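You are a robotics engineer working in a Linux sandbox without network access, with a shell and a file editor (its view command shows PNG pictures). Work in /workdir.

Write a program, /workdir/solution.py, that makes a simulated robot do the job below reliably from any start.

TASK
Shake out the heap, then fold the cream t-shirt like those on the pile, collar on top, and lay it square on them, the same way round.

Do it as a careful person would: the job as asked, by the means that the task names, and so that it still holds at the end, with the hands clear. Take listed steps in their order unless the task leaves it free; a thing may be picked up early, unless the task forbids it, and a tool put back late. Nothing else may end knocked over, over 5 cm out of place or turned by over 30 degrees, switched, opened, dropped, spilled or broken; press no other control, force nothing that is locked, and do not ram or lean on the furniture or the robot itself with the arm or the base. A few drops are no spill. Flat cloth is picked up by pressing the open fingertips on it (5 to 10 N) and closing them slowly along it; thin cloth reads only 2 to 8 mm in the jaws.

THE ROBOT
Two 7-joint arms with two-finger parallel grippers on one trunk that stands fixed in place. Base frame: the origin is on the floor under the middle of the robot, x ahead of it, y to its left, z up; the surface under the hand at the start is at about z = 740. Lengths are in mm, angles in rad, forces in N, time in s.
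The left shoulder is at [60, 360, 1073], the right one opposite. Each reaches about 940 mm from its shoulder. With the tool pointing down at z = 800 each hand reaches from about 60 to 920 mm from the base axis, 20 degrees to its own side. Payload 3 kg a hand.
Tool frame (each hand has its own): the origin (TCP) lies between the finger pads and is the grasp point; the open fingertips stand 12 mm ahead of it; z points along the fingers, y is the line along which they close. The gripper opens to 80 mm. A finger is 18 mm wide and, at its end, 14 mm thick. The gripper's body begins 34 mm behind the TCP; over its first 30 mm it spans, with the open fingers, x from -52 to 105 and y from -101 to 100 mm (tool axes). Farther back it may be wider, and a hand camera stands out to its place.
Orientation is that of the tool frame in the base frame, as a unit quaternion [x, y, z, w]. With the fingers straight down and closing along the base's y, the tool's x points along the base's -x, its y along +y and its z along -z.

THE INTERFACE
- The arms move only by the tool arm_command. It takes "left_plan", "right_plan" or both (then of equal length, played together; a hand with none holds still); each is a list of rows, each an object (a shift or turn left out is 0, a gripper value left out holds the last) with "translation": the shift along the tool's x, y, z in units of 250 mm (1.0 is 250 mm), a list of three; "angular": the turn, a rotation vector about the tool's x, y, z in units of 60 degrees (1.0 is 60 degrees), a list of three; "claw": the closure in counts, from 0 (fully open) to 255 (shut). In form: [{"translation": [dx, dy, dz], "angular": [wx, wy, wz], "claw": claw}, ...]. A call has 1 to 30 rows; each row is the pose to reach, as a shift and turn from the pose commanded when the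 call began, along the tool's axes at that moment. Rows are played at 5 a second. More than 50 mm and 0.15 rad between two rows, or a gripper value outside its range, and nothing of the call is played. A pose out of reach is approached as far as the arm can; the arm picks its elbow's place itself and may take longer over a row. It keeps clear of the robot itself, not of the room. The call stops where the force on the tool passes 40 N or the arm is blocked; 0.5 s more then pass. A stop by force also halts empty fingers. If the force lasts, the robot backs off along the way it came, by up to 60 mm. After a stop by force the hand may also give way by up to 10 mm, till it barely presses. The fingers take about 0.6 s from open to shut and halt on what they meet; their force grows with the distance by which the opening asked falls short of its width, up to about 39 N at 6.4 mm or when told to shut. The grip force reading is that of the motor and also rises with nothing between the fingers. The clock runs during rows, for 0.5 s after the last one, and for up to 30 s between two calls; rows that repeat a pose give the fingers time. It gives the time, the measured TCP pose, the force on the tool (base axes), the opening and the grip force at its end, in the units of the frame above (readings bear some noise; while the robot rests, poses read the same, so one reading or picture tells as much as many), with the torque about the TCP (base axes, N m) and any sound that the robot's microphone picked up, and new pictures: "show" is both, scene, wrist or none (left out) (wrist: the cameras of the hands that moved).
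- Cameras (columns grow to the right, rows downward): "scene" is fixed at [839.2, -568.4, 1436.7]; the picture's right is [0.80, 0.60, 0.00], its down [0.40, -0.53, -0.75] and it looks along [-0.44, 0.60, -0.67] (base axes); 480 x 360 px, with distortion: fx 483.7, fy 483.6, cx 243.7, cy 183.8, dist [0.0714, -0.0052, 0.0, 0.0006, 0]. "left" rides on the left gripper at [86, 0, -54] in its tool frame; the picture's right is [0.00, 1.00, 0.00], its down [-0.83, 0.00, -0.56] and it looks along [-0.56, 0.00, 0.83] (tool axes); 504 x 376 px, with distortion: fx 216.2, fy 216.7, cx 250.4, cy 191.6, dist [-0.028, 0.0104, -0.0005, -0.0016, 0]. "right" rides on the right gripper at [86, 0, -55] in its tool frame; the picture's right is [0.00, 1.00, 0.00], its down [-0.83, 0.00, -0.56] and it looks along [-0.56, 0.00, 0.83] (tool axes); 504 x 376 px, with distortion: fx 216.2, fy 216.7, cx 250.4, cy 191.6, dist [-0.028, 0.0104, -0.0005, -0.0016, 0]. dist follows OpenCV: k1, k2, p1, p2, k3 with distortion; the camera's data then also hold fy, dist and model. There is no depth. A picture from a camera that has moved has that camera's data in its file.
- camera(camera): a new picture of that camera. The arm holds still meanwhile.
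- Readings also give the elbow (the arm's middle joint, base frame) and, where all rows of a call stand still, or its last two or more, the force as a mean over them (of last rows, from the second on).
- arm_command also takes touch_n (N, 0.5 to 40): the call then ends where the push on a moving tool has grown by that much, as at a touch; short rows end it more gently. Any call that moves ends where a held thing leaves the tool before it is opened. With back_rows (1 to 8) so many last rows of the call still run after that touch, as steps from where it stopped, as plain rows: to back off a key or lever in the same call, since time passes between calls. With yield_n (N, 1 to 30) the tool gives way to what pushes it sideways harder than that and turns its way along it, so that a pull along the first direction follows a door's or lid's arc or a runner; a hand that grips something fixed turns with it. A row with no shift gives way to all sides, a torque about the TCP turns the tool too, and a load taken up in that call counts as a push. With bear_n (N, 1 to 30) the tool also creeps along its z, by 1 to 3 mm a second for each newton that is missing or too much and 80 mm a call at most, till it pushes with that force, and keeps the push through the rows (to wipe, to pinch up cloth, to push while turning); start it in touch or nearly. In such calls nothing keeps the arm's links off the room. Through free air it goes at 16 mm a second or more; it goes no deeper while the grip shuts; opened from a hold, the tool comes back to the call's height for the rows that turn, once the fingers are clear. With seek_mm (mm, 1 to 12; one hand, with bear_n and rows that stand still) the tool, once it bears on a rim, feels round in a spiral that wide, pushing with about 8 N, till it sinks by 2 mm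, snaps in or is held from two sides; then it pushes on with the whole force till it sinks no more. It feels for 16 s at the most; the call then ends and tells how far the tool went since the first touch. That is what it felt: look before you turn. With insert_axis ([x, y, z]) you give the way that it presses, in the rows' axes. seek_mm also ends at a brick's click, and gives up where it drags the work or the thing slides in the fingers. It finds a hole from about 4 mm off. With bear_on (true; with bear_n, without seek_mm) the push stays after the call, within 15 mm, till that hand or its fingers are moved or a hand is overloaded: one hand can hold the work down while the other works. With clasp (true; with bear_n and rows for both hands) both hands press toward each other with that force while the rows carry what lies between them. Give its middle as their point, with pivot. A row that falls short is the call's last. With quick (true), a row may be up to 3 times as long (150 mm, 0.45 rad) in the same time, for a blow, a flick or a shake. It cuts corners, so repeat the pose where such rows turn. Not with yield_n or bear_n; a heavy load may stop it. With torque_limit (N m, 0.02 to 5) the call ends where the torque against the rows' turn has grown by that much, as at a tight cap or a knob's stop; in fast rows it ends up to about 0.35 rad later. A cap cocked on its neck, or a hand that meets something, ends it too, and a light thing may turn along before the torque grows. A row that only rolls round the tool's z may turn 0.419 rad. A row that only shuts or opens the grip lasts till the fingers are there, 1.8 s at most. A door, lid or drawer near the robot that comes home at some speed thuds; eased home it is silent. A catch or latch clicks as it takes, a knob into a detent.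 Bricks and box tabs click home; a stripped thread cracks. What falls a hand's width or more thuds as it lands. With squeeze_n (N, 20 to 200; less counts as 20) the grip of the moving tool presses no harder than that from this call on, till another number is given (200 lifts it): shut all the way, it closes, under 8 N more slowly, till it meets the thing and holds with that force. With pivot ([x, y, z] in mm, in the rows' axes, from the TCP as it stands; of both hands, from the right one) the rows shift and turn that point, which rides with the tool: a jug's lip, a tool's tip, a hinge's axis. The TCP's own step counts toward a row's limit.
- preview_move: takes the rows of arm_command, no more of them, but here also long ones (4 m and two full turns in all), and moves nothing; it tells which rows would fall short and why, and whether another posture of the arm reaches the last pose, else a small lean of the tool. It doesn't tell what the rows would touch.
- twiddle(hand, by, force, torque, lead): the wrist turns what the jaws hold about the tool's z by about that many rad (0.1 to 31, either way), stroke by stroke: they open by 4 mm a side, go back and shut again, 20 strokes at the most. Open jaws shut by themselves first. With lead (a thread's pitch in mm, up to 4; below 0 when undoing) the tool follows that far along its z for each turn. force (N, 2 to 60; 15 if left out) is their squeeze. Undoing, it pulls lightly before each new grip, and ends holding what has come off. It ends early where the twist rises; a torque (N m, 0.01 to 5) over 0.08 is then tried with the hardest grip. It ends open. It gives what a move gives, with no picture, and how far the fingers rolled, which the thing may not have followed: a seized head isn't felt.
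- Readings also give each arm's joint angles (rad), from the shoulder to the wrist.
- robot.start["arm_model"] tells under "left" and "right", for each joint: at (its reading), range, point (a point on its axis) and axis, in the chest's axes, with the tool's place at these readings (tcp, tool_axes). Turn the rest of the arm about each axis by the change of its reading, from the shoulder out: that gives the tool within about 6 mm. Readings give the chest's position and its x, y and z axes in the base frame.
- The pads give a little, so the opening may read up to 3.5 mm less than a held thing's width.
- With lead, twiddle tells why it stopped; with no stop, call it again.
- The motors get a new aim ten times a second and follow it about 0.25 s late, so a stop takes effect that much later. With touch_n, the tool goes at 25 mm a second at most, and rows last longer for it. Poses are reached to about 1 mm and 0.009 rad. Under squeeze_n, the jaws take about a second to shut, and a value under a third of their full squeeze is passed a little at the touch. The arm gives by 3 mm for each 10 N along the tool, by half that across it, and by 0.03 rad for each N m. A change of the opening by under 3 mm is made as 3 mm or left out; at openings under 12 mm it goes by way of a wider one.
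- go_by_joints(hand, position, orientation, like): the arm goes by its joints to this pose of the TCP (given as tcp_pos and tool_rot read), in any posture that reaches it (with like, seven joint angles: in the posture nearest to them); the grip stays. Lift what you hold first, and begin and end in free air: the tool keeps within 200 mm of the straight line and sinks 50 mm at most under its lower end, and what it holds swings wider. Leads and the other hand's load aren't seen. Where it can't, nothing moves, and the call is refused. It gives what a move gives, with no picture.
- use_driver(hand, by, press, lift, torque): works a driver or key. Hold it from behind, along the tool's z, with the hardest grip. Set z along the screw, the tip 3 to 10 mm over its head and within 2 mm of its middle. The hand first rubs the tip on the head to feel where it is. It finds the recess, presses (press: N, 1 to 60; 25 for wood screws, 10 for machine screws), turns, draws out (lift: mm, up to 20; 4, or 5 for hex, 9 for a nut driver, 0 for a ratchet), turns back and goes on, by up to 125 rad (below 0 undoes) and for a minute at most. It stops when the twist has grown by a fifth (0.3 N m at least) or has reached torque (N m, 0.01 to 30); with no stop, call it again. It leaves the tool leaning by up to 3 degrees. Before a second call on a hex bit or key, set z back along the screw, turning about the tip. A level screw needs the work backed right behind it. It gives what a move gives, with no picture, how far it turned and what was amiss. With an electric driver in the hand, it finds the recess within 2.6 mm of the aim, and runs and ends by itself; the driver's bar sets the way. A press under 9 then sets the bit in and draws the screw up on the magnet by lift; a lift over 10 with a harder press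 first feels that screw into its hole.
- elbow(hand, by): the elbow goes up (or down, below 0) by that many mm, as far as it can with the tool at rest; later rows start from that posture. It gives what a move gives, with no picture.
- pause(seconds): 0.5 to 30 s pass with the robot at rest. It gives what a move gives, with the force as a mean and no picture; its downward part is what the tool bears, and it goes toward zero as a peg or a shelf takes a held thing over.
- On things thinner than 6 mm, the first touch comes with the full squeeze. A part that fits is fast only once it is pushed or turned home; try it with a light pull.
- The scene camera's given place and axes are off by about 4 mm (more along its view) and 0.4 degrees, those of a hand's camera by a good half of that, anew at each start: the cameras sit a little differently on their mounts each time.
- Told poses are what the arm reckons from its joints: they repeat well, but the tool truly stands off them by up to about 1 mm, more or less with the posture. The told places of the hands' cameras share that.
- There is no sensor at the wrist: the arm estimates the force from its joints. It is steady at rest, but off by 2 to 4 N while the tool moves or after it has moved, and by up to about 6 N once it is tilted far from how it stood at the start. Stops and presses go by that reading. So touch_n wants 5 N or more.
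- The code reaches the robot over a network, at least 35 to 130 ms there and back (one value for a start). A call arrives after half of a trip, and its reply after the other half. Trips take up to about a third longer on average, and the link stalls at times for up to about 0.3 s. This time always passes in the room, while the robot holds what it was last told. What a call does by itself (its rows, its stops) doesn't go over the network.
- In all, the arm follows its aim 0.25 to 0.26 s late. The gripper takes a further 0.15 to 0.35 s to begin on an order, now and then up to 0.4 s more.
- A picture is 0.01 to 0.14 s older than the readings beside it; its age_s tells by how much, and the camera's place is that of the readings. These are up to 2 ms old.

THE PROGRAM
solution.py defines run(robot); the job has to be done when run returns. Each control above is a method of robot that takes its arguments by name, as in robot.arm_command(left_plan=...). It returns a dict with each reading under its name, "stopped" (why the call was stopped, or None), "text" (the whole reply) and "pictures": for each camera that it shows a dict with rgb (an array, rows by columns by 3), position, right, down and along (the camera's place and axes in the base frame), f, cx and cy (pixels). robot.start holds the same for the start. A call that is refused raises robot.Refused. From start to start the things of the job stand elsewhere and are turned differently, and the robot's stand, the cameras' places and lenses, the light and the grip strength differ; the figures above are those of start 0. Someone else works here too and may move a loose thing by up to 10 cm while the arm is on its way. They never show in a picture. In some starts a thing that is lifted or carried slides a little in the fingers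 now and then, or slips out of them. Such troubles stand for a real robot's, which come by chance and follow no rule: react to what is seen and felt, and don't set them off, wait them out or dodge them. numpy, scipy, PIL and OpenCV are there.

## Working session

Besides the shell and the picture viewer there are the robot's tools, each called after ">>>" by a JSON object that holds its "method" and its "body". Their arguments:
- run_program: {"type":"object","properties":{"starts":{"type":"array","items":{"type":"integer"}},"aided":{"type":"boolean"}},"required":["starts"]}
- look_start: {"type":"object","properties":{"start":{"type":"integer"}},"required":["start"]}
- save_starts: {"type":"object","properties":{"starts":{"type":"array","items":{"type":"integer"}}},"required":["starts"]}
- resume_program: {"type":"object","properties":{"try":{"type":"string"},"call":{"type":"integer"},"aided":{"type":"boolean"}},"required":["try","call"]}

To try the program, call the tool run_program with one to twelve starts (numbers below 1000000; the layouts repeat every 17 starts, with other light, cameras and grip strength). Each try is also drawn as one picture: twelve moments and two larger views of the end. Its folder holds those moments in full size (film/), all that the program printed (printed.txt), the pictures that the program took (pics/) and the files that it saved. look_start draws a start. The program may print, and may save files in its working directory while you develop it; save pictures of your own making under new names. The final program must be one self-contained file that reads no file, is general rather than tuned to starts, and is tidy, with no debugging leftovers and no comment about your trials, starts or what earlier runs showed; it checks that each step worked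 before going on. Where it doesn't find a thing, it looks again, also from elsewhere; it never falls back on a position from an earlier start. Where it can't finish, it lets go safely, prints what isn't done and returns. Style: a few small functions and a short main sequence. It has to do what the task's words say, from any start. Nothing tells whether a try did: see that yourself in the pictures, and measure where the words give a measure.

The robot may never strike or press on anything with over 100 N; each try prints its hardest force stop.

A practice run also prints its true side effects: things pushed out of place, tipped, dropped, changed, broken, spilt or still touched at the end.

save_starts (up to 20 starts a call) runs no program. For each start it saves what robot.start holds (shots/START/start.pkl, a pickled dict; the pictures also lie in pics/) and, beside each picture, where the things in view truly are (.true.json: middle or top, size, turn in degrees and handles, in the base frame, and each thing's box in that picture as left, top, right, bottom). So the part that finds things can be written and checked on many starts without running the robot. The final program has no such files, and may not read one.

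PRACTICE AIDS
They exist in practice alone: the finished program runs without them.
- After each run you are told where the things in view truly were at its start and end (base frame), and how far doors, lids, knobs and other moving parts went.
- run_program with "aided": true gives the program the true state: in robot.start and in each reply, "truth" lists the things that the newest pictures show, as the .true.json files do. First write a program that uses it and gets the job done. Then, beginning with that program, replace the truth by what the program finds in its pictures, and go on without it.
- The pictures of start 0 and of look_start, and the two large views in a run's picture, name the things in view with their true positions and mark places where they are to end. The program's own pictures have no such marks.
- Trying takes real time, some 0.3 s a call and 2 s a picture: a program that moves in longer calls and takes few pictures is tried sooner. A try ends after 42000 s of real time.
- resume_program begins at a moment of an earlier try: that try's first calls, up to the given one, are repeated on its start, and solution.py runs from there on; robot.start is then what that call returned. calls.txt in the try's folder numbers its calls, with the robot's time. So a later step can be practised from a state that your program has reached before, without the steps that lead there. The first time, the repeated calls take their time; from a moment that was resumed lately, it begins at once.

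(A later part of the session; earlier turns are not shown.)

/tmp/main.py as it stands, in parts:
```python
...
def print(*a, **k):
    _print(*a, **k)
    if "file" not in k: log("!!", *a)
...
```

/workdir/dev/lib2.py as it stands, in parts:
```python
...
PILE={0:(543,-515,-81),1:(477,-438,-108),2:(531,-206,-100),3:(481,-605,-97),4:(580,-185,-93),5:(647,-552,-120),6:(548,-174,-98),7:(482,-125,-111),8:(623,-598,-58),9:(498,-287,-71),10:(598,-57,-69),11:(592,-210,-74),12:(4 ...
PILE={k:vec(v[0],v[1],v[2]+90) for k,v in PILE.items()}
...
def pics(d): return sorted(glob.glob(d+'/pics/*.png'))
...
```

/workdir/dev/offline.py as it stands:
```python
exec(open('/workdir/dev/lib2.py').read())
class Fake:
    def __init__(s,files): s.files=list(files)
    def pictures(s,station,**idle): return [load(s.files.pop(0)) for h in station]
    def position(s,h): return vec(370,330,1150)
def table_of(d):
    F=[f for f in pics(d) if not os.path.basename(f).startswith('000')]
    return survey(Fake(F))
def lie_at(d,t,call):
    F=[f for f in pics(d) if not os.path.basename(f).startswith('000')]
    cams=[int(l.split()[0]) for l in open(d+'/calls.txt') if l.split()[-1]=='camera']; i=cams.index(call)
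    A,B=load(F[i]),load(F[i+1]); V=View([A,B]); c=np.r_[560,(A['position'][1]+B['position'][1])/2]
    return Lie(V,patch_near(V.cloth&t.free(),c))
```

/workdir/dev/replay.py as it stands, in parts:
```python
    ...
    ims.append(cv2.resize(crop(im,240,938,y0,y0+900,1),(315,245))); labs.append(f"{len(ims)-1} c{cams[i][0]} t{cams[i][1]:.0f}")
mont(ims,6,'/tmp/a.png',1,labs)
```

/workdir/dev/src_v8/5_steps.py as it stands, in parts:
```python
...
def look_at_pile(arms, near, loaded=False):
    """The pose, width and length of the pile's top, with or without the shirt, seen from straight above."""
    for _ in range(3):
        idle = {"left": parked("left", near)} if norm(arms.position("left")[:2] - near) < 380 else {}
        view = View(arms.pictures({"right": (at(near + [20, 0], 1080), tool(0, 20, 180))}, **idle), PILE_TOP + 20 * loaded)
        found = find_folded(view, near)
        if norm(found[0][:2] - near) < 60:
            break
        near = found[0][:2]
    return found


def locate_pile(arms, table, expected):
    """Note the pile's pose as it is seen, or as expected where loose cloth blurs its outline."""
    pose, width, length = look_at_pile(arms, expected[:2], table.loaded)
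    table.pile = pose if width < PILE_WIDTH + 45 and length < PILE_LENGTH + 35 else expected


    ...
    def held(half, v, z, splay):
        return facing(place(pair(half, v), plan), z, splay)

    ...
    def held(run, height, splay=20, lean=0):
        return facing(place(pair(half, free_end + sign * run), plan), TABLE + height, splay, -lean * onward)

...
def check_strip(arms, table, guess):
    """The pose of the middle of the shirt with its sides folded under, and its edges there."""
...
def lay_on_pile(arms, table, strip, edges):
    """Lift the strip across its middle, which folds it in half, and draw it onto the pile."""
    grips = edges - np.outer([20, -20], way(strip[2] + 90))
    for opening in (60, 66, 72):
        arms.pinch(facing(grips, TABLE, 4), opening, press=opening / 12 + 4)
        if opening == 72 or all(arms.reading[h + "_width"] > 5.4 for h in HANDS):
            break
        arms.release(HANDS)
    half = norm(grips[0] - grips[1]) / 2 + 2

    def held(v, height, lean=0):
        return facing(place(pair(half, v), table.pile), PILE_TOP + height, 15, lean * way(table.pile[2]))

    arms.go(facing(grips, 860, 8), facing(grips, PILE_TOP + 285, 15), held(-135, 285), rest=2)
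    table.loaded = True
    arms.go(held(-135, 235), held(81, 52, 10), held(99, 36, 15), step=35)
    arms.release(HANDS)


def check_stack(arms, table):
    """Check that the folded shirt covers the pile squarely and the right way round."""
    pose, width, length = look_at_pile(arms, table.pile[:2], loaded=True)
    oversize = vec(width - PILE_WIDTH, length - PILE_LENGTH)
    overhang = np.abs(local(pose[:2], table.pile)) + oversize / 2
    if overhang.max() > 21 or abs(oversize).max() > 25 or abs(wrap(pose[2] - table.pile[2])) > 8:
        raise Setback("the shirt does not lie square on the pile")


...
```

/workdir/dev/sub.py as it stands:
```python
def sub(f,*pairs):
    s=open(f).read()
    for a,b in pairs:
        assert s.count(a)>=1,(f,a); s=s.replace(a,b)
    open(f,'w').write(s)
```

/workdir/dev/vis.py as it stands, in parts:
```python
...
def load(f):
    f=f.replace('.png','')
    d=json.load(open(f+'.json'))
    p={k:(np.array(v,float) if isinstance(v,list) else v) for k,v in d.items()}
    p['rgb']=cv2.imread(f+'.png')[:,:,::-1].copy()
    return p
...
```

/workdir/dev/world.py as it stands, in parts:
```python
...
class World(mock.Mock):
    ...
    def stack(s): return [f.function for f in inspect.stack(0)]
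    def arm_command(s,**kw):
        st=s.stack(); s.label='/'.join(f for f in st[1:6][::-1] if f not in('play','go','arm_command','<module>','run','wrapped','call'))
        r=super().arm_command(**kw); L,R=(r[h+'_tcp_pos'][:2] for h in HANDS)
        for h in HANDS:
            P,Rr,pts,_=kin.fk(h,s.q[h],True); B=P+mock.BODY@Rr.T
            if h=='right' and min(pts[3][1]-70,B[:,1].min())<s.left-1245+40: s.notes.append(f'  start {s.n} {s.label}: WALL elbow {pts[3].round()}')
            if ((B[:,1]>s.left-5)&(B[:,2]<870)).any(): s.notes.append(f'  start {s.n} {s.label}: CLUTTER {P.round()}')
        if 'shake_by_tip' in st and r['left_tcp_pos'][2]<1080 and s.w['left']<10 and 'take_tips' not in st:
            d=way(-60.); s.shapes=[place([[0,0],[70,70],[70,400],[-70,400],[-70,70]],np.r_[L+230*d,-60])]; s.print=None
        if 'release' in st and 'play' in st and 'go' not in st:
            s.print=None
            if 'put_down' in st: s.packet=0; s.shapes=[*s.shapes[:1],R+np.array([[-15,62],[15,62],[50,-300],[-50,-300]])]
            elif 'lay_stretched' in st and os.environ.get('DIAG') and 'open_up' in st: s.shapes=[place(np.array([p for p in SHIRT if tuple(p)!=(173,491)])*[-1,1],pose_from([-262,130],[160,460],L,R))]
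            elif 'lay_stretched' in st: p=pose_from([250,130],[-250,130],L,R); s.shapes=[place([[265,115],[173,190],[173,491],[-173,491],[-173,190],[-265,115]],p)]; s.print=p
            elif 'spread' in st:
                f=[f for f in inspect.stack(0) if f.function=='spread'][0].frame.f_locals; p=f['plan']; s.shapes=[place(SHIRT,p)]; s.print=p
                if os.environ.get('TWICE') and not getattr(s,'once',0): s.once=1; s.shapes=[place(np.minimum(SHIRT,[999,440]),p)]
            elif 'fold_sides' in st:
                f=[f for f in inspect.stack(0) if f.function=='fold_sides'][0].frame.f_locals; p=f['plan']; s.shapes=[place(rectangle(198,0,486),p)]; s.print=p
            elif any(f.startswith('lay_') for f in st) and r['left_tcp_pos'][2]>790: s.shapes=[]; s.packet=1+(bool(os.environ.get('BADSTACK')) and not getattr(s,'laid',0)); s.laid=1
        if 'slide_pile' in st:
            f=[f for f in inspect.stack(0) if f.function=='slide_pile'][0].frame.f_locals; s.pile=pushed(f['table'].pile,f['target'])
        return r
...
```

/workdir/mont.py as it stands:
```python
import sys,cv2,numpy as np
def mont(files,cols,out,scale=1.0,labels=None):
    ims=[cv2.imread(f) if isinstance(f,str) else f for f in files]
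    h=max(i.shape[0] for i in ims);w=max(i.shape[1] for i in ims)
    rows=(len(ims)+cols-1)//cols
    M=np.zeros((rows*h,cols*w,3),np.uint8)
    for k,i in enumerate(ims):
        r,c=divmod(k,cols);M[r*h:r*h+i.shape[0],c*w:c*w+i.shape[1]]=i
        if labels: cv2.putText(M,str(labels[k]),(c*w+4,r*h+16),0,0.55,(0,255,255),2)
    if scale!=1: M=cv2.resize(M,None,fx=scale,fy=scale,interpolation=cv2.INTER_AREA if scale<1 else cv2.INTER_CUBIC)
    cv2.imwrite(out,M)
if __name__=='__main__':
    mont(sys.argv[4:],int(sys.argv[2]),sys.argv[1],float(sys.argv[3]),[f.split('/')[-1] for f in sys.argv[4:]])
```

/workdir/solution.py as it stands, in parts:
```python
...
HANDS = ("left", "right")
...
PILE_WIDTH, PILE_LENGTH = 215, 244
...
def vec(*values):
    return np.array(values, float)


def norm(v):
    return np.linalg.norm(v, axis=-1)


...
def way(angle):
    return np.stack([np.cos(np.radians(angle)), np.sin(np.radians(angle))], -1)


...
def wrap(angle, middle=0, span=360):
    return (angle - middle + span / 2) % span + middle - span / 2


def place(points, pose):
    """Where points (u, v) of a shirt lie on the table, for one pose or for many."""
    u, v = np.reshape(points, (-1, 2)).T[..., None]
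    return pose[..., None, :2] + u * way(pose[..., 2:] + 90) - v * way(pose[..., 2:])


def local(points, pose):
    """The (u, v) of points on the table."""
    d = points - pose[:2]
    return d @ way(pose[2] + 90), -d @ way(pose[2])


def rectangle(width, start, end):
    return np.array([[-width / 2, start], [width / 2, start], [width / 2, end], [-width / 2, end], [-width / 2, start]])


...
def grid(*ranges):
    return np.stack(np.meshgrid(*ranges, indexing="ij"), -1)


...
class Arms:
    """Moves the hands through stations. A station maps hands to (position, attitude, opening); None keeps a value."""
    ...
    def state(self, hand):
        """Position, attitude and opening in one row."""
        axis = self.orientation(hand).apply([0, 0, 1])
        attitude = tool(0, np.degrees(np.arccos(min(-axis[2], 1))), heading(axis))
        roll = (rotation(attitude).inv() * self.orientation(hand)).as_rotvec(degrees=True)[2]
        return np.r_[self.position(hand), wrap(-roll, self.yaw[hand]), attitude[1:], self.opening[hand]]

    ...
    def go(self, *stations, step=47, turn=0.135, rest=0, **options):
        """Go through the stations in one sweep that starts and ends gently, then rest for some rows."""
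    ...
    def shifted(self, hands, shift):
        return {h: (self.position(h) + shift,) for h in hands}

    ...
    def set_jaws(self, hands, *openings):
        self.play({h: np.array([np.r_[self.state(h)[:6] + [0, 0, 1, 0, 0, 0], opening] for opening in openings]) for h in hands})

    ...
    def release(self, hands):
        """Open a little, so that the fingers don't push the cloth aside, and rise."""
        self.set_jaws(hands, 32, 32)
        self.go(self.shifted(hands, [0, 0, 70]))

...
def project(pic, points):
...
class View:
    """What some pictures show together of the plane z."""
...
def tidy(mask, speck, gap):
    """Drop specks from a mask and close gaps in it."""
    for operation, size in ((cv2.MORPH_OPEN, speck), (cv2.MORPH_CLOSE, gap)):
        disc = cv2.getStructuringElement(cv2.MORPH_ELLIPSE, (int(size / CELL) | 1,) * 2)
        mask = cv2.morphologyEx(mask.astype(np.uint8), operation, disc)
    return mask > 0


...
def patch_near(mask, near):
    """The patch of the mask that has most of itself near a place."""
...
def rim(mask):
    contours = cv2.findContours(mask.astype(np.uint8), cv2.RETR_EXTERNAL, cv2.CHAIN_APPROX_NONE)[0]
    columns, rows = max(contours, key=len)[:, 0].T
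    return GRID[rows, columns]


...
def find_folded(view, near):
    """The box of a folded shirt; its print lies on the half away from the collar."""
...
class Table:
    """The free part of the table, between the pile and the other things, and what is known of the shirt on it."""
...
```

```bash
cd /workdir; cmp solution.py dev/final_v8.py && echo same; python3 - <<'E'
exec(open('/workdir/dev/lib2.py').read())
END={301:(489,-547,-115,486,-546,592,-602),302:(419,-190,-108,404,-187,523,-223),303:(544,-327,-78,534,-331,653,-304),304:(552,-162,-105,541,-165,662,-185),305:(493,-431,-103,478,-424,599,-444),306:(540,-505,-82,535,-505,653,-479),307:(471,-435,-112,465,-427,573,-476),308:(531,-205,-100,524,-206,645,-233),309:(489,-600,-101,482,-602,602,-616),311:(647,-544,-121,646,-539,749,-599),314:(616,-593,-61,596,-611,707,-556),316:(598,-57,-69,580,-66,700,-25)}
ims=[];labs=[]
for n,(x,y,a,mx,my,nx,ny) in END.items():
    pile=vec(x,y,a+90); f=[p for p in pics(f'runs/046_start{n}') if 'right' in p][-1]; P=load(f)
    V=View([P],801); m=patch_near(tidy(patch_near(V.cloth,pile[:2]),12,0),pile[:2]); u,v=local(rim(m),pile); b=find_folded(V,pile[:2])
    print(n,'u',int(u.min()),int(u.max()),'v',int(v.min()),int(v.max()),'size',int(b[1]),int(b[2]),'turn',int(wrap(b[0][2]-pile[2])),'true middle',np.round(local(vec(mx,my),pile)),'neck',np.round(local(vec(nx,ny),pile)),'pile moved',int(norm(pile[:2]-PILE[n%17][:2])),int(pile[2]-PILE[n%17][2]))
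    G=grid(np.arange(-170,170,1.),np.arange(-170,170,1.))
    W=place(np.stack([-G[...,1],G[...,0]],-1).reshape(-1,2),pile).reshape(340,340,2)
    im=cv2.remap(P['rgb'],project(P,np.dstack([W,np.full((340,340),801.)])),None,cv2.INTER_CUBIC)[...,::-1]
    im=np.clip(im*(215/np.percentile(im,98)),0,255).astype(np.uint8).copy()
    cv2.rectangle(im,(170-107,170-122),(170+107,170+122),(0,0,255),1)
    ims.append(im); labs.append(str(n))
mont(ims,4,'/tmp/a.png',1,labs)
E
```

```text
same
301 u -101 109 v -122 119 size 209 237 turn -1 true middle [-0.  3.] neck [  -6. -117.] pile moved 8 -3
302 u -117 105 v -103 136 size 220 232 turn -4 true middle [-2. 15.] neck [   1. -109.] pile moved 0 0
303 u -124 100 v -109 133 size 221 238 turn 0 true middle [-2. 11.] neck [  -0. -111.] pile moved 0 0
304 u -113 96 v -112 131 size 208 237 turn -3 true middle [-6. 10.] neck [   6. -112.] pile moved 0 0
305 u -109 111 v -112 129 size 220 235 turn -1 true middle [ 3. 16.] neck [  11. -106.] pile moved 7 1
306 u -110 118 v -116 123 size 227 236 turn 0 true middle [1. 5.] neck [  10. -116.] pile moved 10 -1
307 u -105 109 v -109 125 size 214 232 turn -1 true middle [5. 9.] neck [   0. -110.] pile moved 6 -4
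308 u -110 100 v -118 127 size 210 237 turn -3 true middle [-2.  7.] neck [  -8. -117.] pile moved 1 0
309 u -120 109 v -108 124 size 228 231 turn 0 true middle [-3.  6.] neck [   6. -114.] pile moved 9 -4
311 u -106 112 v -116 118 size 218 234 turn 0 true middle [4. 3.] neck [   5. -116.] pile moved 8 -1
314 u -121 97 v -99 142 size 219 236 turn -1 true middle [-6. 26.] neck [-12. -98.] pile moved 8 -3
316 u -114 108 v -111 138 size 221 241 turn -1 true middle [-2. 20.] neck [  -7. -107.] pile moved 0 0
```

View /tmp/a.png

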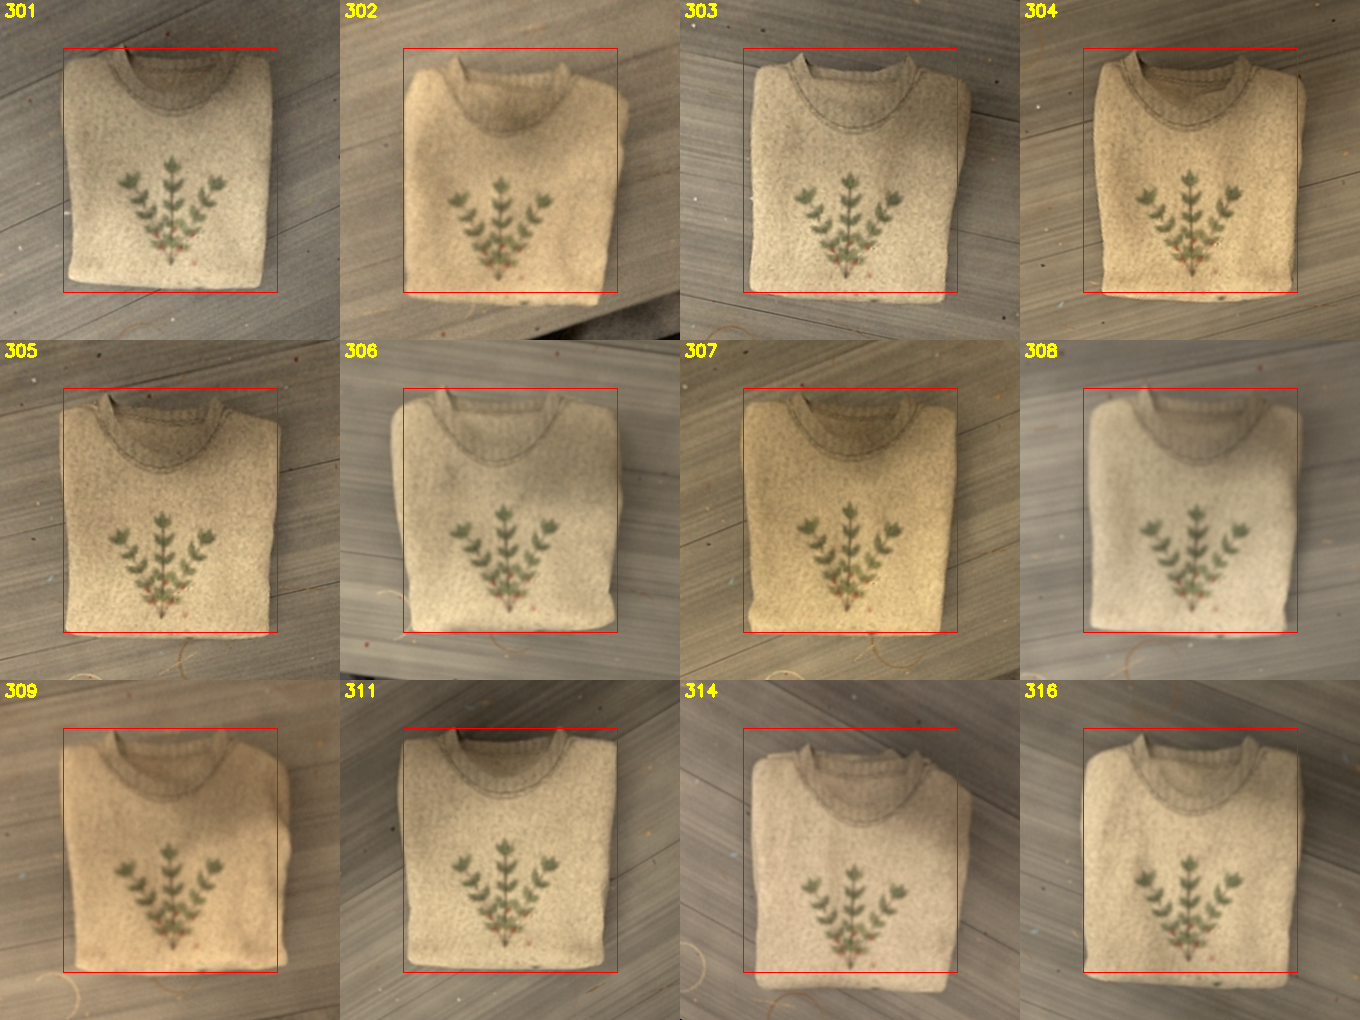

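```bash
cd /workdir; python3 - <<'E'
exec(open('/workdir/dev/lib2.py').read())
T={289:(539,-509,-82,537,-509),290:(472,-433,-112,467,-430),291:(531,-206,-100,526,-209),292:(477,-599,-97,472,-595),293:(580,-184,-93,562,-184),294:(644,-543,-119,641,-537),295:(548,-174,-98,540,-176),296:(482,-125,-111,478,-127),298:(498,-287,-71,492,-290),299:(598,-57,-69,595,-63),300:(592,-210,-74,587,-211),
301:(489,-547,-115,486,-546),302:(419,-190,-108,404,-187),303:(544,-327,-78,534,-331),304:(552,-162,-105,541,-165),305:(493,-431,-103,478,-424),306:(540,-505,-82,535,-505),307:(471,-435,-112,465,-427),308:(531,-205,-100,524,-206),309:(489,-600,-101,482,-602),311:(647,-544,-121,646,-539),314:(616,-593,-61,596,-611),316:(598,-57,-69,580,-66)}
rows=[]
for n,(x,y,a,mx,my) in T.items():
    d=glob.glob(f'runs/04[16]_start{n}')[0]; pile=vec(x,y,a+90); slid=n%17 in (0,1,3,5,8,12,16)
    F=[f for f in pics(d) if not os.path.basename(f).startswith('000')]
    solo=[f for i,f in enumerate(F) if 'right' in f and not('left' in F[i-1] and int(os.path.basename(f)[:3])==int(os.path.basename(F[i-1])[:3])+1)]
    before,after=solo[-3:-1] if slid else solo[-2:]
    A,B=load(before),load(after); near=B['position'][:2]+[70,0]
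    p=find_folded(View([A],781),near); q=find_folded(View([B],801),near); off=np.array(local(q[0][:2],p[0])); tr=np.array(local(vec(mx,my),pile))
    e=find_folded(View([load(solo[-1])],801),pile[:2]); box=np.array(local(e[0][:2],pile))
    rows.append(np.r_[tr,box,off]); print(n,'slid' if slid else '    ','true mid',tr.round(),'box vs true pile',box.round(),'box vs seen pile',off.round(),'len',int(q[2]),'pile size',int(p[1]),int(p[2]),'' if slid else ('seen pile vs true',np.round(local(p[0][:2],pile))))
R=np.array(rows); print(R.mean(0).round(1),R.std(0).round(1),np.median(R,0).round(1))
E
```

```text
289 slid true mid [0. 2.] box vs true pile [ 4. -0.] box vs seen pile [ 6. -3.] len 231 pile size 201 224 
290 slid true mid [1. 6.] box vs true pile [4. 1.] box vs seen pile [ 2. -4.] len 242 pile size 205 224 
291      true mid [-4.  4.] box vs true pile [-4. -0.] box vs seen pile [-3. -3.] len 232 pile size 201 222 ('seen pile vs true', array([-1.,  2.]))
292 slid true mid [3. 5.] box vs true pile [6. 7.] box vs seen pile [3. 2.] len 235 pile size 201 222 
293      true mid [-1. 18.] box vs true pile [-3. 13.] box vs seen pile [-0.  8.] len 236 pile size 200 224 ('seen pile vs true', array([-2.,  5.]))
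294 slid true mid [4. 6.] box vs true pile [8. 3.] box vs seen pile [5. 2.] len 242 pile size 210 229 
295      true mid [-3.  8.] box vs true pile [-0.  4.] box vs seen pile [0. 2.] len 229 pile size 202 222 ('seen pile vs true', array([-0.,  2.]))
296      true mid [-3.  3.] box vs true pile [-2.  1.] box vs seen pile [ 1. -1.] len 240 pile size 206 221 ('seen pile vs true', array([-3.,  2.]))
298      true mid [-1.  7.] box vs true pile [-8.  5.] box vs seen pile [-6.  0.] len 237 pile size 208 223 ('seen pile vs true', array([-2.,  5.]))
299      true mid [-5.  5.] box vs true pile [-3.  1.] box vs seen pile [-1.  1.] len 236 pile size 205 230 ('seen pile vs true', array([-2.,  0.]))
300      true mid [0. 5.] box vs true pile [1. 4.] box vs seen pile [ 3. -0.] len 240 pile size 205 231 ('seen pile vs true', array([-2.,  4.]))
301 slid true mid [-0.  3.] box vs true pile [ 6. -1.] box vs seen pile [ 0. -1.] len 235 pile size 206 226 
302      true mid [-2. 15.] box vs true pile [ 1. 19.] box vs seen pile [ 0. 11.] len 232 pile size 201 223 ('seen pile vs true', array([1., 8.]))
303      true mid [-2. 11.] box vs true pile [-11.  13.] box vs seen pile [-8.  5.] len 238 pile size 209 224 ('seen pile vs true', array([-3.,  8.]))
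304      true mid [-6. 10.] box vs true pile [-5. 12.] box vs seen pile [-0.  4.] len 237 pile size 201 225 ('seen pile vs true', array([-4.,  7.]))
305 slid true mid [ 3. 16.] box vs true pile [ 3. 10.] box vs seen pile [ 5. 10.] len 233 pile size 203 224 
306 slid true mid [1. 5.] box vs true pile [3. 4.] box vs seen pile [ 5. -1.] len 238 pile size 202 228 
307 slid true mid [5. 9.] box vs true pile [4. 8.] box vs seen pile [8. 5.] len 232 pile size 204 224 
308      true mid [-2.  7.] box vs true pile [-1.  6.] box vs seen pile [1. 2.] len 237 pile size 205 226 ('seen pile vs true', array([-2.,  4.]))
309 slid true mid [-3.  6.] box vs true pile [-6.  9.] box vs seen pile [-2.  0.] len 237 pile size 202 228 
311 slid true mid [4. 3.] box vs true pile [4. 1.] box vs seen pile [ 4. -1.] len 234 pile size 206 226 
314 slid true mid [-6. 26.] box vs true pile [-10.  22.] box vs seen pile [-9. 18.] len 234 pile size 201 221 
316      true mid [-2. 20.] box vs true pile [-1. 15.] box vs seen pile [-2. 11.] len 241 pile size 207 226 ('seen pile vs true', array([1., 4.]))
[-0.8  8.7 -0.4  6.8  0.6  2.9] [3.1 6.1 5.1 6.3 4.2 5.2] [-0.9  6.5 -0.1  5.1  0.4  1.6]
```

```bash
cd /workdir; python3 dev/replay.py 046 309; awk '{printf "%s:%s%s ", $1, $2, ($4=="camera"?"c":($4=="go_by_joints"?"j":""))}' runs/046_start309/calls.txt | fold -w 220
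```

```text
0 call (7, 9.7) a 28 hem 21.3 sh 24.0 sleeve False face -1
1 call (18, 30.3) a 37 hem 15.7 sh 24.0 sleeve False face 1
2 call (40, 75.9) a 67 hem 15.5 sh 24.0 sleeve False face 1
3 call (55, 110.2) a 143 hem 6.6 sh 10.7 sleeve False face -1 pose [ 920. -162.   17.] reach hem False 3364 [ 0. 17.] sh True 608 [0. 0.]
4 call (67, 137.7) a 123 hem 1.5 sh 11.3 sleeve False face -1 pose [ 930. -180.   10.] reach hem True 0 [0. 0.] sh True 698 [0. 0.]
5 call (79, 164.5) a 167 hem 2.4 sh 1.2 sleeve False face 1 pose [ 811. -170.   -6.] reach hem False 4914 [15.  0.] sh True 510 [0. 0.]
6 call (89, 195.4) a 91 hem 10.3 sh 4.4 sleeve False face 1
7 call (100, 217.8) a 91 hem 10.3 sh 4.6 sleeve False face 1
8 call (133, 301.0) a 49 hem 18.1 sh 24.0 sleeve False face 1
9 call (155, 357.9) a 118 hem 7.1 sh 11.4 sleeve True face 1 pose [ 945. -259.   -9.] reach hem True 0 [0. 0.] sh False 28082 [0. 0.]
10 call (179, 418.9) a 88 hem 10.2 sh 24.0 sleeve False face -1
11 call (193, 447.9) a 152 hem 6.5 sh 10.5 sleeve True face -1 pose [ 905. -151.   25.] reach hem False 35117 [ 0. 54.] sh True 1430 [0. 0.]
12 call (217, 502.9) a 119 hem 3.1 sh 12.0 sleeve False face -1 pose [ 958. -187.   13.] reach hem True 493 [0. 6.] sh True 12776 [0. 0.]
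13 call (229, 529.0) a 171 hem 2.2 sh 2.1 sleeve False face 1 pose [ 809. -192.   -7.] reach hem True 2773 [1. 0.] sh True 932 [0. 0.]
14 call (239, 555.5) a 96 hem 10.4 sh 4.3 sleeve False face 1
15 call (251, 579.6) a 96 hem 10.5 sh 4.5 sleeve False face 1
1:3.0 2:3.0c 3:3.2c 4:6.1 5:6.2c 6:9.6 7:9.7c 8:9.8c 9:13.0 10:15.5 11:16.7 12:19.2 13:20.4 14:24.3 15:26.0 16:27.4 17:30.2 18:30.3c 19:30.3c 20:32.9 21:35.8 22:37.0 23:39.0 24:40.3 25:44.1 26:46.6 27:50.0 28:52.4 29:52.
4c 30:55.4 31:56.6 32:58.7 33:62.2 34:65.3 35:67.0 36:71.0 37:72.0 38:73.4 39:75.8 40:75.9c 41:76.0c 42:79.5 43:81.2 44:83.7 45:84.8 46:90.8 47:95.1 48:98.0 49:99.5 50:103.6 51:104.6 52:105.9 53:108.3 54:110.2j 55:110.2c
 56:110.3c 57:115.5 58:116.7 59:119.2 60:124.4 61:126.8 62:128.4 63:132.4 64:133.8 65:135.2 66:137.6 67:137.7c 68:137.7c 69:140.7 70:141.8 71:143.8 72:148.4 73:151.3 74:156.7 75:158.1 76:159.8 77:162.3 78:164.5j 79:164.5
c 80:164.6c 81:170.1 82:171.8 83:180.6 84:184.6 85:189.1 86:190.6 87:192.0 88:195.3 89:195.4c 90:195.5c 91:198.6 92:198.7c 93:202.5 94:204.3 95:208.5 96:210.5 97:214.4 98:214.5c 99:217.7 100:217.8c 101:217.9c 102:221.7 1
03:223.4 104:231.2 105:235.3 106:239.0 107:240.4 108:242.7 109:243.7 110:244.4 111:245.2 112:246.2 113:246.9 114:247.7 115:252.8 116:254.6 117:258.8 118:260.9 119:264.1 120:267.8j 121:267.9c 122:269.4 123:273.4 124:274.6
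 125:283.0 126:287.6 127:288.5 128:289.9 129:293.6 130:293.7c 131:297.2 132:300.9j 133:301.0c 134:301.1c 135:303.7 136:309.1 137:310.8 138:314.1 139:318.1 140:320.8 141:324.2 142:326.5 143:326.6c 144:329.8 145:331.0 146:
333.4 147:339.4 148:343.5 149:347.0 150:348.6 151:352.6 152:354.1 153:355.4 154:357.8 155:357.9c 156:357.9c 157:360.7 158:366.3 159:367.5 160:370.5 161:377.1 162:379.1 163:381.6 164:385.0 165:387.4 166:387.5c 167:390.5 1
68:391.6 169:393.6 170:399.6 171:403.3 172:406.1 173:407.7 174:411.8 175:413.3 176:414.6 177:417.0 178:418.8j 179:418.9c 180:418.9c 181:422.8 182:424.7 183:427.1 184:428.5 185:429.7 186:434.2 187:437.1 188:438.6 189:442.
6 190:444.1 191:445.5 192:447.8 193:447.9c 194:448.0c 195:450.4 196:455.2 197:456.4 198:459.4 199:460.7 200:465.9 201:468.4 202:471.8 203:474.2 204:474.2c 205:477.2 206:478.4 207:481.2 208:483.0 209:486.4 210:489.5 211:4
91.1 212:495.1 213:496.6 214:498.1 215:500.7 216:502.8j 217:502.9c 218:503.0c 219:506.0 220:507.2 221:509.2 222:514.1 223:516.9 224:522.3 225:523.3 226:524.6 227:527.0 228:529.0j 229:529.0c 230:529.1c 231:535.4 232:537.1
 233:540.9 234:544.9 235:549.5 236:551.0 237:552.5 238:555.5 239:555.5c 240:555.6c 241:559.1 242:560.7j 243:560.7c 244:564.7 245:566.5 246:570.2 247:572.2 248:576.2 249:576.3c 250:579.5 251:579.6c 252:579.7c 253:583.1 25
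4:584.8 255:592.8 256:597.0 257:600.4 258:601.8 259:604.5 260:608.9 261:609.0c 262:613.7 263:615.5 264:619.4 265:621.4 266:624.6 267:624.7c 
```

View /tmp/a.png

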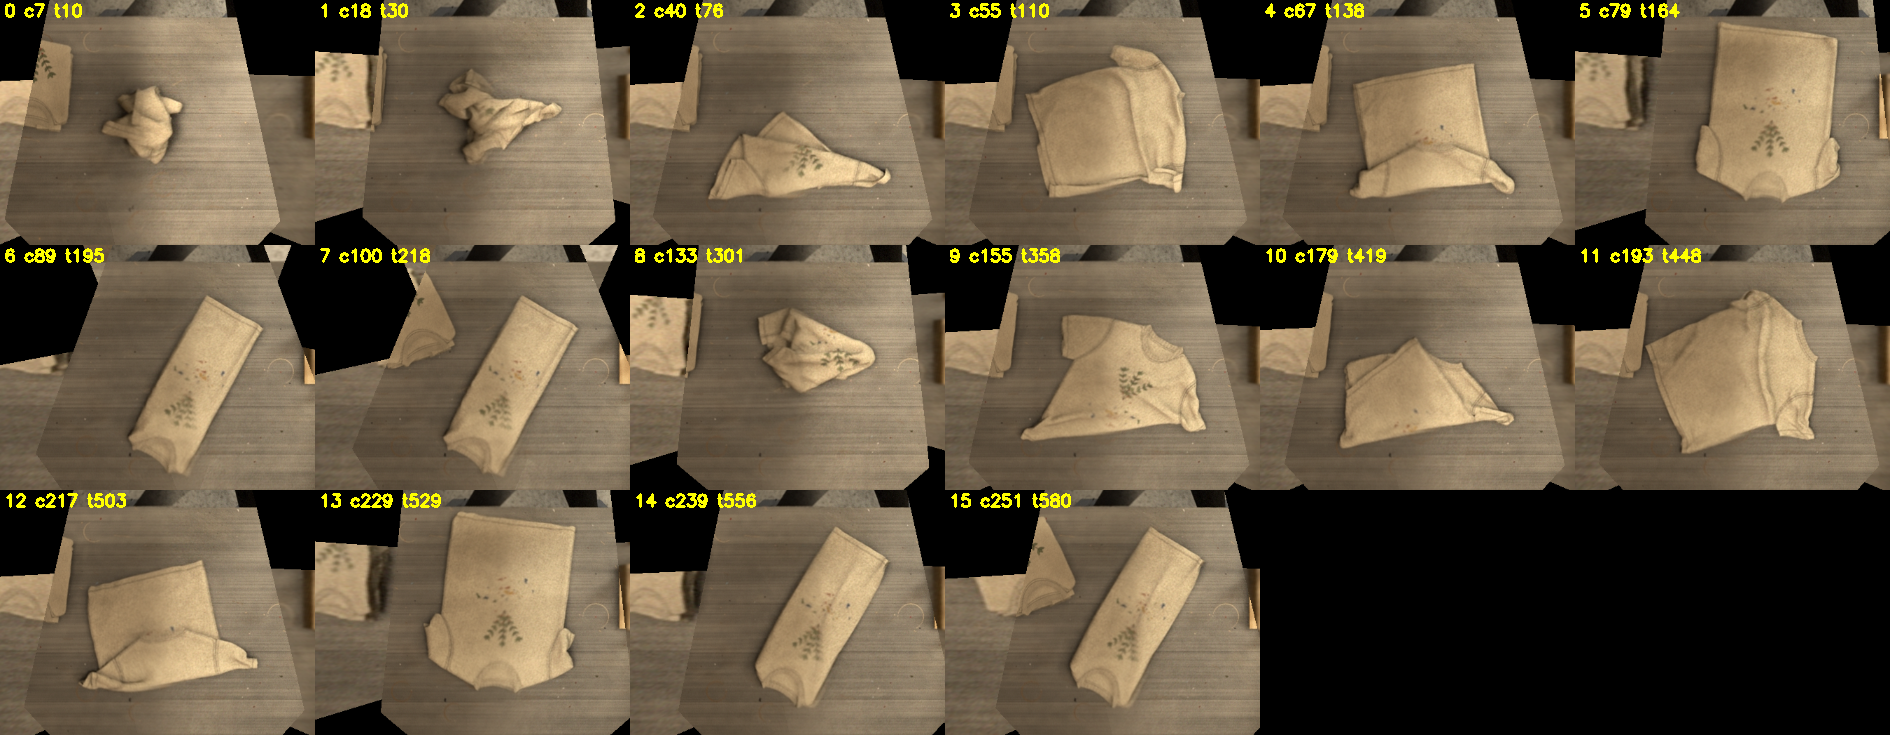

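```bash
cd /workdir; cat src/[0-9]_*.py > solution.py; cat >> solution.py <<'E'


def run(robot):
    def show(tag, r):
        print(tag, round(r["clock"], 1), [(np.round(r[h + "_tcp_pos"]).tolist(), r[h + "_width"], np.round(r[h + "_elbow"]).tolist(), np.round(r[h + "_joint angles"], 2).tolist()) for h in HANDS], r["stopped"],
              [l[:500] for l in r["text"].split("\n") if "reach" in l or "short" in l])
    class P:
        start, Refused = robot.start, robot.Refused
        def __getattr__(s, name):
            def call(**k):
                r = getattr(robot, name)(**k); show(name, r); return r
            return call
    show("start", robot.start)
    arms = Arms(P()); arms.opening = dict.fromkeys(HANDS, 32)
    print([arms.state(h).round() for h in HANDS])
    for hands in (HANDS, ["right"], ["left"], ["right"]):
        try:
            print("rise", hands); arms.go(arms.shifted(hands, [0, 0, 70]))
        except Setback as e:
            print("Setback", e)
E
```

```text
(no output)
```

>>> {"method": "resume_program", "body": {"try": "046_start309", "call": 108}}

```text
start 309: the program ran to its end; ended at 249 s after 6 calls; force stops 0; side effects: smock pile was pushed out of place; picture: runs/047_start309/film.png
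truly, at the start (base frame, mm): cream t-shirt middle [589.0, -283.0, 773.0], its own corners (two of the hem, then the upper outer ends) [[555.0, -322.0, 775.0], [550.0, -297.0, 741.0], [604.0, -245.0, 741.0], [590.0, -403.0, 751.0]], the middle of its top edge [649.0, -301.0, 742.0], 17% lying open; small green olive panel middle [474.0, 207.0, 800.0], turned -90.0 degrees; folded cream t-shirt middle [481.0, -605.0, 771.0], turned -97.0 degrees; small blue lily panel middle [544.0, 235.0, 800.0], turned -90.0 degrees; folded cream t-shirt middle [491.0, -608.0, 750.0], turned -99.0 degrees; small red jug panel middle [614.0, 263.0, 800.0], turned -90.0 degrees; brass finial nut middle [384.0, 210.0, 754.0], turned 90.0 degrees
truly, at the end (base frame, mm): cream t-shirt middle [445.0, -442.0, 796.0], its own corners (two of the hem, then the upper outer ends) [[514.0, -346.0, 794.0], [554.0, -431.0, 800.0], [467.0, -421.0, 786.0], [515.0, -452.0, 804.0]], the middle of its top edge [562.0, -400.0, 787.0], 27% lying open; folded cream t-shirt middle [454.0, -434.0, 771.0], turned -67.0 degrees; folded cream t-shirt middle [464.0, -432.0, 750.0], turned -70.0 degrees
38.0], [0.88, 1.18, 0.74, 1.04, -1.15, 1.07, 0.61]), ([393.0, -553.0, 878.0], 31.7, [118.0, -403.0, 1392.0], [-0.5, -0.03, -0.11, 2.68, 0.57, 0.68, -3.1])] None ['left hand out of reach, approached as far as the arm can: row 3 (row 3: the arm would meet the other arm; short by 23.0 mm and 0.0 rad)']
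[array([ 327., -408.,  855.,  -65.,   20.,   -7.,   32.]), array([ 393., -553.,  878.,  115.,    7.,   20.,   32.])]
rise ('left', 'right')
arm_command 243.4 [([327.0, -408.0, 856.0], 31.9, [217.0, 81.0, 1138.0], [0.88, 1.18, 0.74, 1.04, -1.14, 1.07, 0.61]), ([393.0, -553.0, 891.0], 31.7, [107.0, -397.0, 1394.0], [-0.51, -0.07, -0.11, 2.68, 0.54, 0.71, -3.07])] None ['left hand out of reach, approached as far as the arm can: row 1 (row 1: the arm would meet the other arm; short by 11.0 mm and 0.0 rad)']
arm_command 244.2 [([327.0, -408.0, 856.0], 31.9, [217.0, 81.0, 1138.0], [0.88, 1.18, 0.74, 1.04, -1.14, 1.07, 0.61]), ([393.0, -553.0, 919.0], 31.7, [85.0, -385.0, 1398.0], [-0.52, -0.15, -0.12, 2.68, 0.48, 0.79, -3.0])] None ['left hand out of reach, approached as far as the arm can: row 1 (row 1: the arm would meet the other arm; short by 34.0 mm and 0.0 rad)']
Setback a move ended early: out of reach
rise ['right']
arm_command 245.6 [([327.0, -408.0, 856.0], 31.9, [217.0, 81.0, 1138.0], [0.88, 1.18, 0.74, 1.04, -1.14, 1.07, 0.61]), ([393.0, -553.0, 990.0], 31.7, [39.0, -359.0, 1399.0], [-0.54, -0.31, -0.12, 2.62, 0.38, 0.98, -2.89])] None []
rise ['left']
arm_command 246.4 [([327.0, -408.0, 856.0], 31.9, [217.0, 81.0, 1138.0], [0.88, 1.18, 0.74, 1.04, -1.14, 1.07, 0.61]), ([394.0, -553.0, 990.0], 31.7, [39.0, -359.0, 1399.0], [-0.54, -0.31, -0.12, 2.62, 0.38, 0.98, -2.89])] None ['left hand out of reach, approached as far as the arm can: row 1 (row 1: the arm would meet the other arm; short by 12.0 mm and 0.0 rad)']
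arm_command 247.1 [([327.0, -408.0, 856.0], 31.9, [217.0, 81.0, 1138.0], [0.88, 1.18, 0.74, 1.04, -1.14, 1.07, 0.61]), ([394.0, -553.0, 990.0], 31.7, [39.0, -359.0, 1399.0], [-0.54, -0.31, -0.12, 2.62, 0.38, 0.98, -2.89])] None ['left hand out of reach, approached as far as the arm can: row 1 (row 1: the arm would meet the other arm; short by 35.0 mm and 0.0 rad)']
Setback a move ended early: out of reach
rise ['right']
arm_command 248.5 [([327.0, -408.0, 856.0], 31.9, [217.0, 81.0, 1138.0], [0.88, 1.18, 0.74, 1.04, -1.14, 1.07, 0.61]), ([393.0, -553.0, 1059.0], 31.7, [8.0, -341.0, 1395.0], [-0.54, -0.42, -0.13, 2.53, 0.32, 1.16, -2.8])] None []
```

```bash
cd /workdir; python3 - <<'E'
exec(open('dev/sub.py').read())
sub('src/5_steps.py',('''    """The pose, width and length of the pile's top, with or without the shirt, seen from straight above."""''',
'''    """The pose, width and length of the pile's top, with or without the shirt, seen from straight above.

    The outline of the bare pile misses the thin rim of its collar, so its middle lies a little further that way.
    """'''),
('''        found = find_folded(view, near)
        if norm(found[0][:2] - near) < 60:
            break
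        near = found[0][:2]
    return found
''','''        pose, width, length = find_folded(view, near)
        if norm(pose[:2] - near) < 60:
            break
        near = pose[:2]
    return np.r_[place([0, 0 if loaded else -6], pose)[0], pose[2]], width, length
'''),
('''    arms.go(held(-135, 235), held(81, 52, 10), held(99, 36, 15), step=35)
    arms.release(HANDS)
''','''    arms.go(held(-135, 235), held(81, 52, 10), held(99, 36, 15), step=35)
    arms.set_jaws(HANDS, 32, 32)
    arms.go(held(99, 64, 15), held(40, 150), step=28)
'''),
('''    oversize = vec(width - PILE_WIDTH, length - PILE_LENGTH)
    overhang = np.abs(local(pose[:2], table.pile)) + oversize / 2
    if overhang.max() > 21 or abs(oversize).max() > 25 or abs(wrap(pose[2] - table.pile[2])) > 8:
''','''    size_error = abs(vec(width - PILE_WIDTH, length - PILE_LENGTH))
    edge_error = np.abs(local(pose[:2], table.pile)) + size_error / 2
    if edge_error.max() > 23 or size_error.max() > 25 or abs(wrap(pose[2] - table.pile[2])) > 8:
'''))
E
sed -i "s/elif any(f.startswith('lay_') for f in st) and/elif any(f.startswith('lay_') for f in st) and/; s/if 'release' in st and 'play' in st and 'go' not in st:/if ('release' in st or 'set_jaws' in st and 'lay_on_pile' in st) and 'play' in st and 'go' not in st:/" dev/world.py
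bash dev/all.sh dev/x3.py | grep -v "margin" | cut -c1-150 | sort | uniq -c | sort -rn | head -30
cat src/[0-9]_*.py dev/wrap.py dev/x3.py > solution.py; python3 - <<'E'
exec(open('/workdir/dev/offline.py').read())
t=table_of('runs/046_start309'); print(t.front,t.left,t.pile)
open('solution.py','a').write(f'''
CLOCK_LIMIT = 120
def survey(arms):
    table = Table({t.front}, {t.left}, vec(454, -436, 23), vec(590, -170)); table.pile_home = np.array({t.pile.tolist()})
    return table
_once = []
def fold_and_stack(arms, table, afresh):
    if _once: raise _TimeUp
    _once.append(1)
    locate_pile(arms, table, table.pile)
    lay_on_pile(arms, table, *check_strip(arms, table, vec(0, 0, -30)))
    check_stack(arms, table)
    return True
''')
E
```

```text
     17 The shirt lies folded on the pile.
      1 start 9: 122s 62 calls
      1 start 8: 173s 87 calls
      1 start 7: 124s 62 calls
      1 start 6: 128s 63 calls
      1 start 5: 161s 77 calls
      1 start 4: 122s 61 calls
      1 start 3: 173s 88 calls
      1 start 2: 126s 63 calls
      1 start 1: 152s 77 calls
      1 start 16: 154s 77 calls
      1 start 15: 122s 61 calls
      1 start 14: 123s 62 calls
      1 start 13: 121s 62 calls
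      1 start 12: 156s 77 calls
      1 start 11: 126s 63 calls
      1 start 10: 131s 61 calls
      1 start 0: 157s 77 calls
      1   start 8 call 55 t=103 fold_sides: arms gap 22 at L[ 370. -123. 1150.] R[ 802. -164. 1150.]
      1   start 10 call 44 t=95 fold_sides: arms gap 13 at L[ 744.  256. 1112.] R[ 318.  183. 1112.]
284.0 164.0 [ 481.26182054 -608.43495002   -7.59464264]
```

>>> {"method": "resume_program", "body": {"try": "046_start309", "call": 97}}

```text
start 309: the program ran to its end; ended at 264 s after 20 calls; force stops 0; side effects: none; picture: runs/048_start309/film.png
truly, at the start (base frame, mm): cream t-shirt middle [589.0, -283.0, 773.0], its own corners (two of the hem, then the upper outer ends) [[555.0, -322.0, 775.0], [550.0, -297.0, 741.0], [604.0, -245.0, 741.0], [590.0, -403.0, 751.0]], the middle of its top edge [649.0, -301.0, 742.0], 17% lying open; small green olive panel middle [474.0, 207.0, 800.0], turned -90.0 degrees; folded cream t-shirt middle [481.0, -605.0, 771.0], turned -97.0 degrees; small blue lily panel middle [544.0, 235.0, 800.0], turned -90.0 degrees; folded cream t-shirt middle [491.0, -608.0, 750.0], turned -99.0 degrees; small red jug panel middle [614.0, 263.0, 800.0], turned -90.0 degrees; brass finial nut middle [384.0, 210.0, 754.0], turned 90.0 degrees
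truly, at the end (base frame, mm): cream t-shirt middle [475.0, -599.0, 795.0], its own corners (two of the hem, then the upper outer ends) [[593.0, -554.0, 791.0], [566.0, -660.0, 796.0], [534.0, -608.0, 786.0], [526.0, -633.0, 809.0]], the middle of its top edge [593.0, -623.0, 782.0], 28% lying open; folded cream t-shirt middle [477.0, -599.0, 771.0], turned -99.0 degrees; folded cream t-shirt middle [484.0, -612.0, 750.0], turned -102.0 degrees; small green olive panel middle [474.0, 207.0, 800.0], turned -90.0 degrees; small blue lily panel middle [544.0, 235.0, 800.0], turned -90.0 degrees; small red jug panel middle [614.0, 263.0, 800.0], turned -90.0 degrees; brass finial nut middle [384.0, 275.0, 754.0], turned 90.0 degrees; brass finial nut middle [384.0, 210.0, 754.0], turned 90.0 degrees; green marble plinth middle [519.0, 490.0, 823.0], turned -90.0 degrees; gilt cornice middle [419.0, 490.0, 748.0], turned -90.0 degrees
The shirt lies folded on the pile.
```

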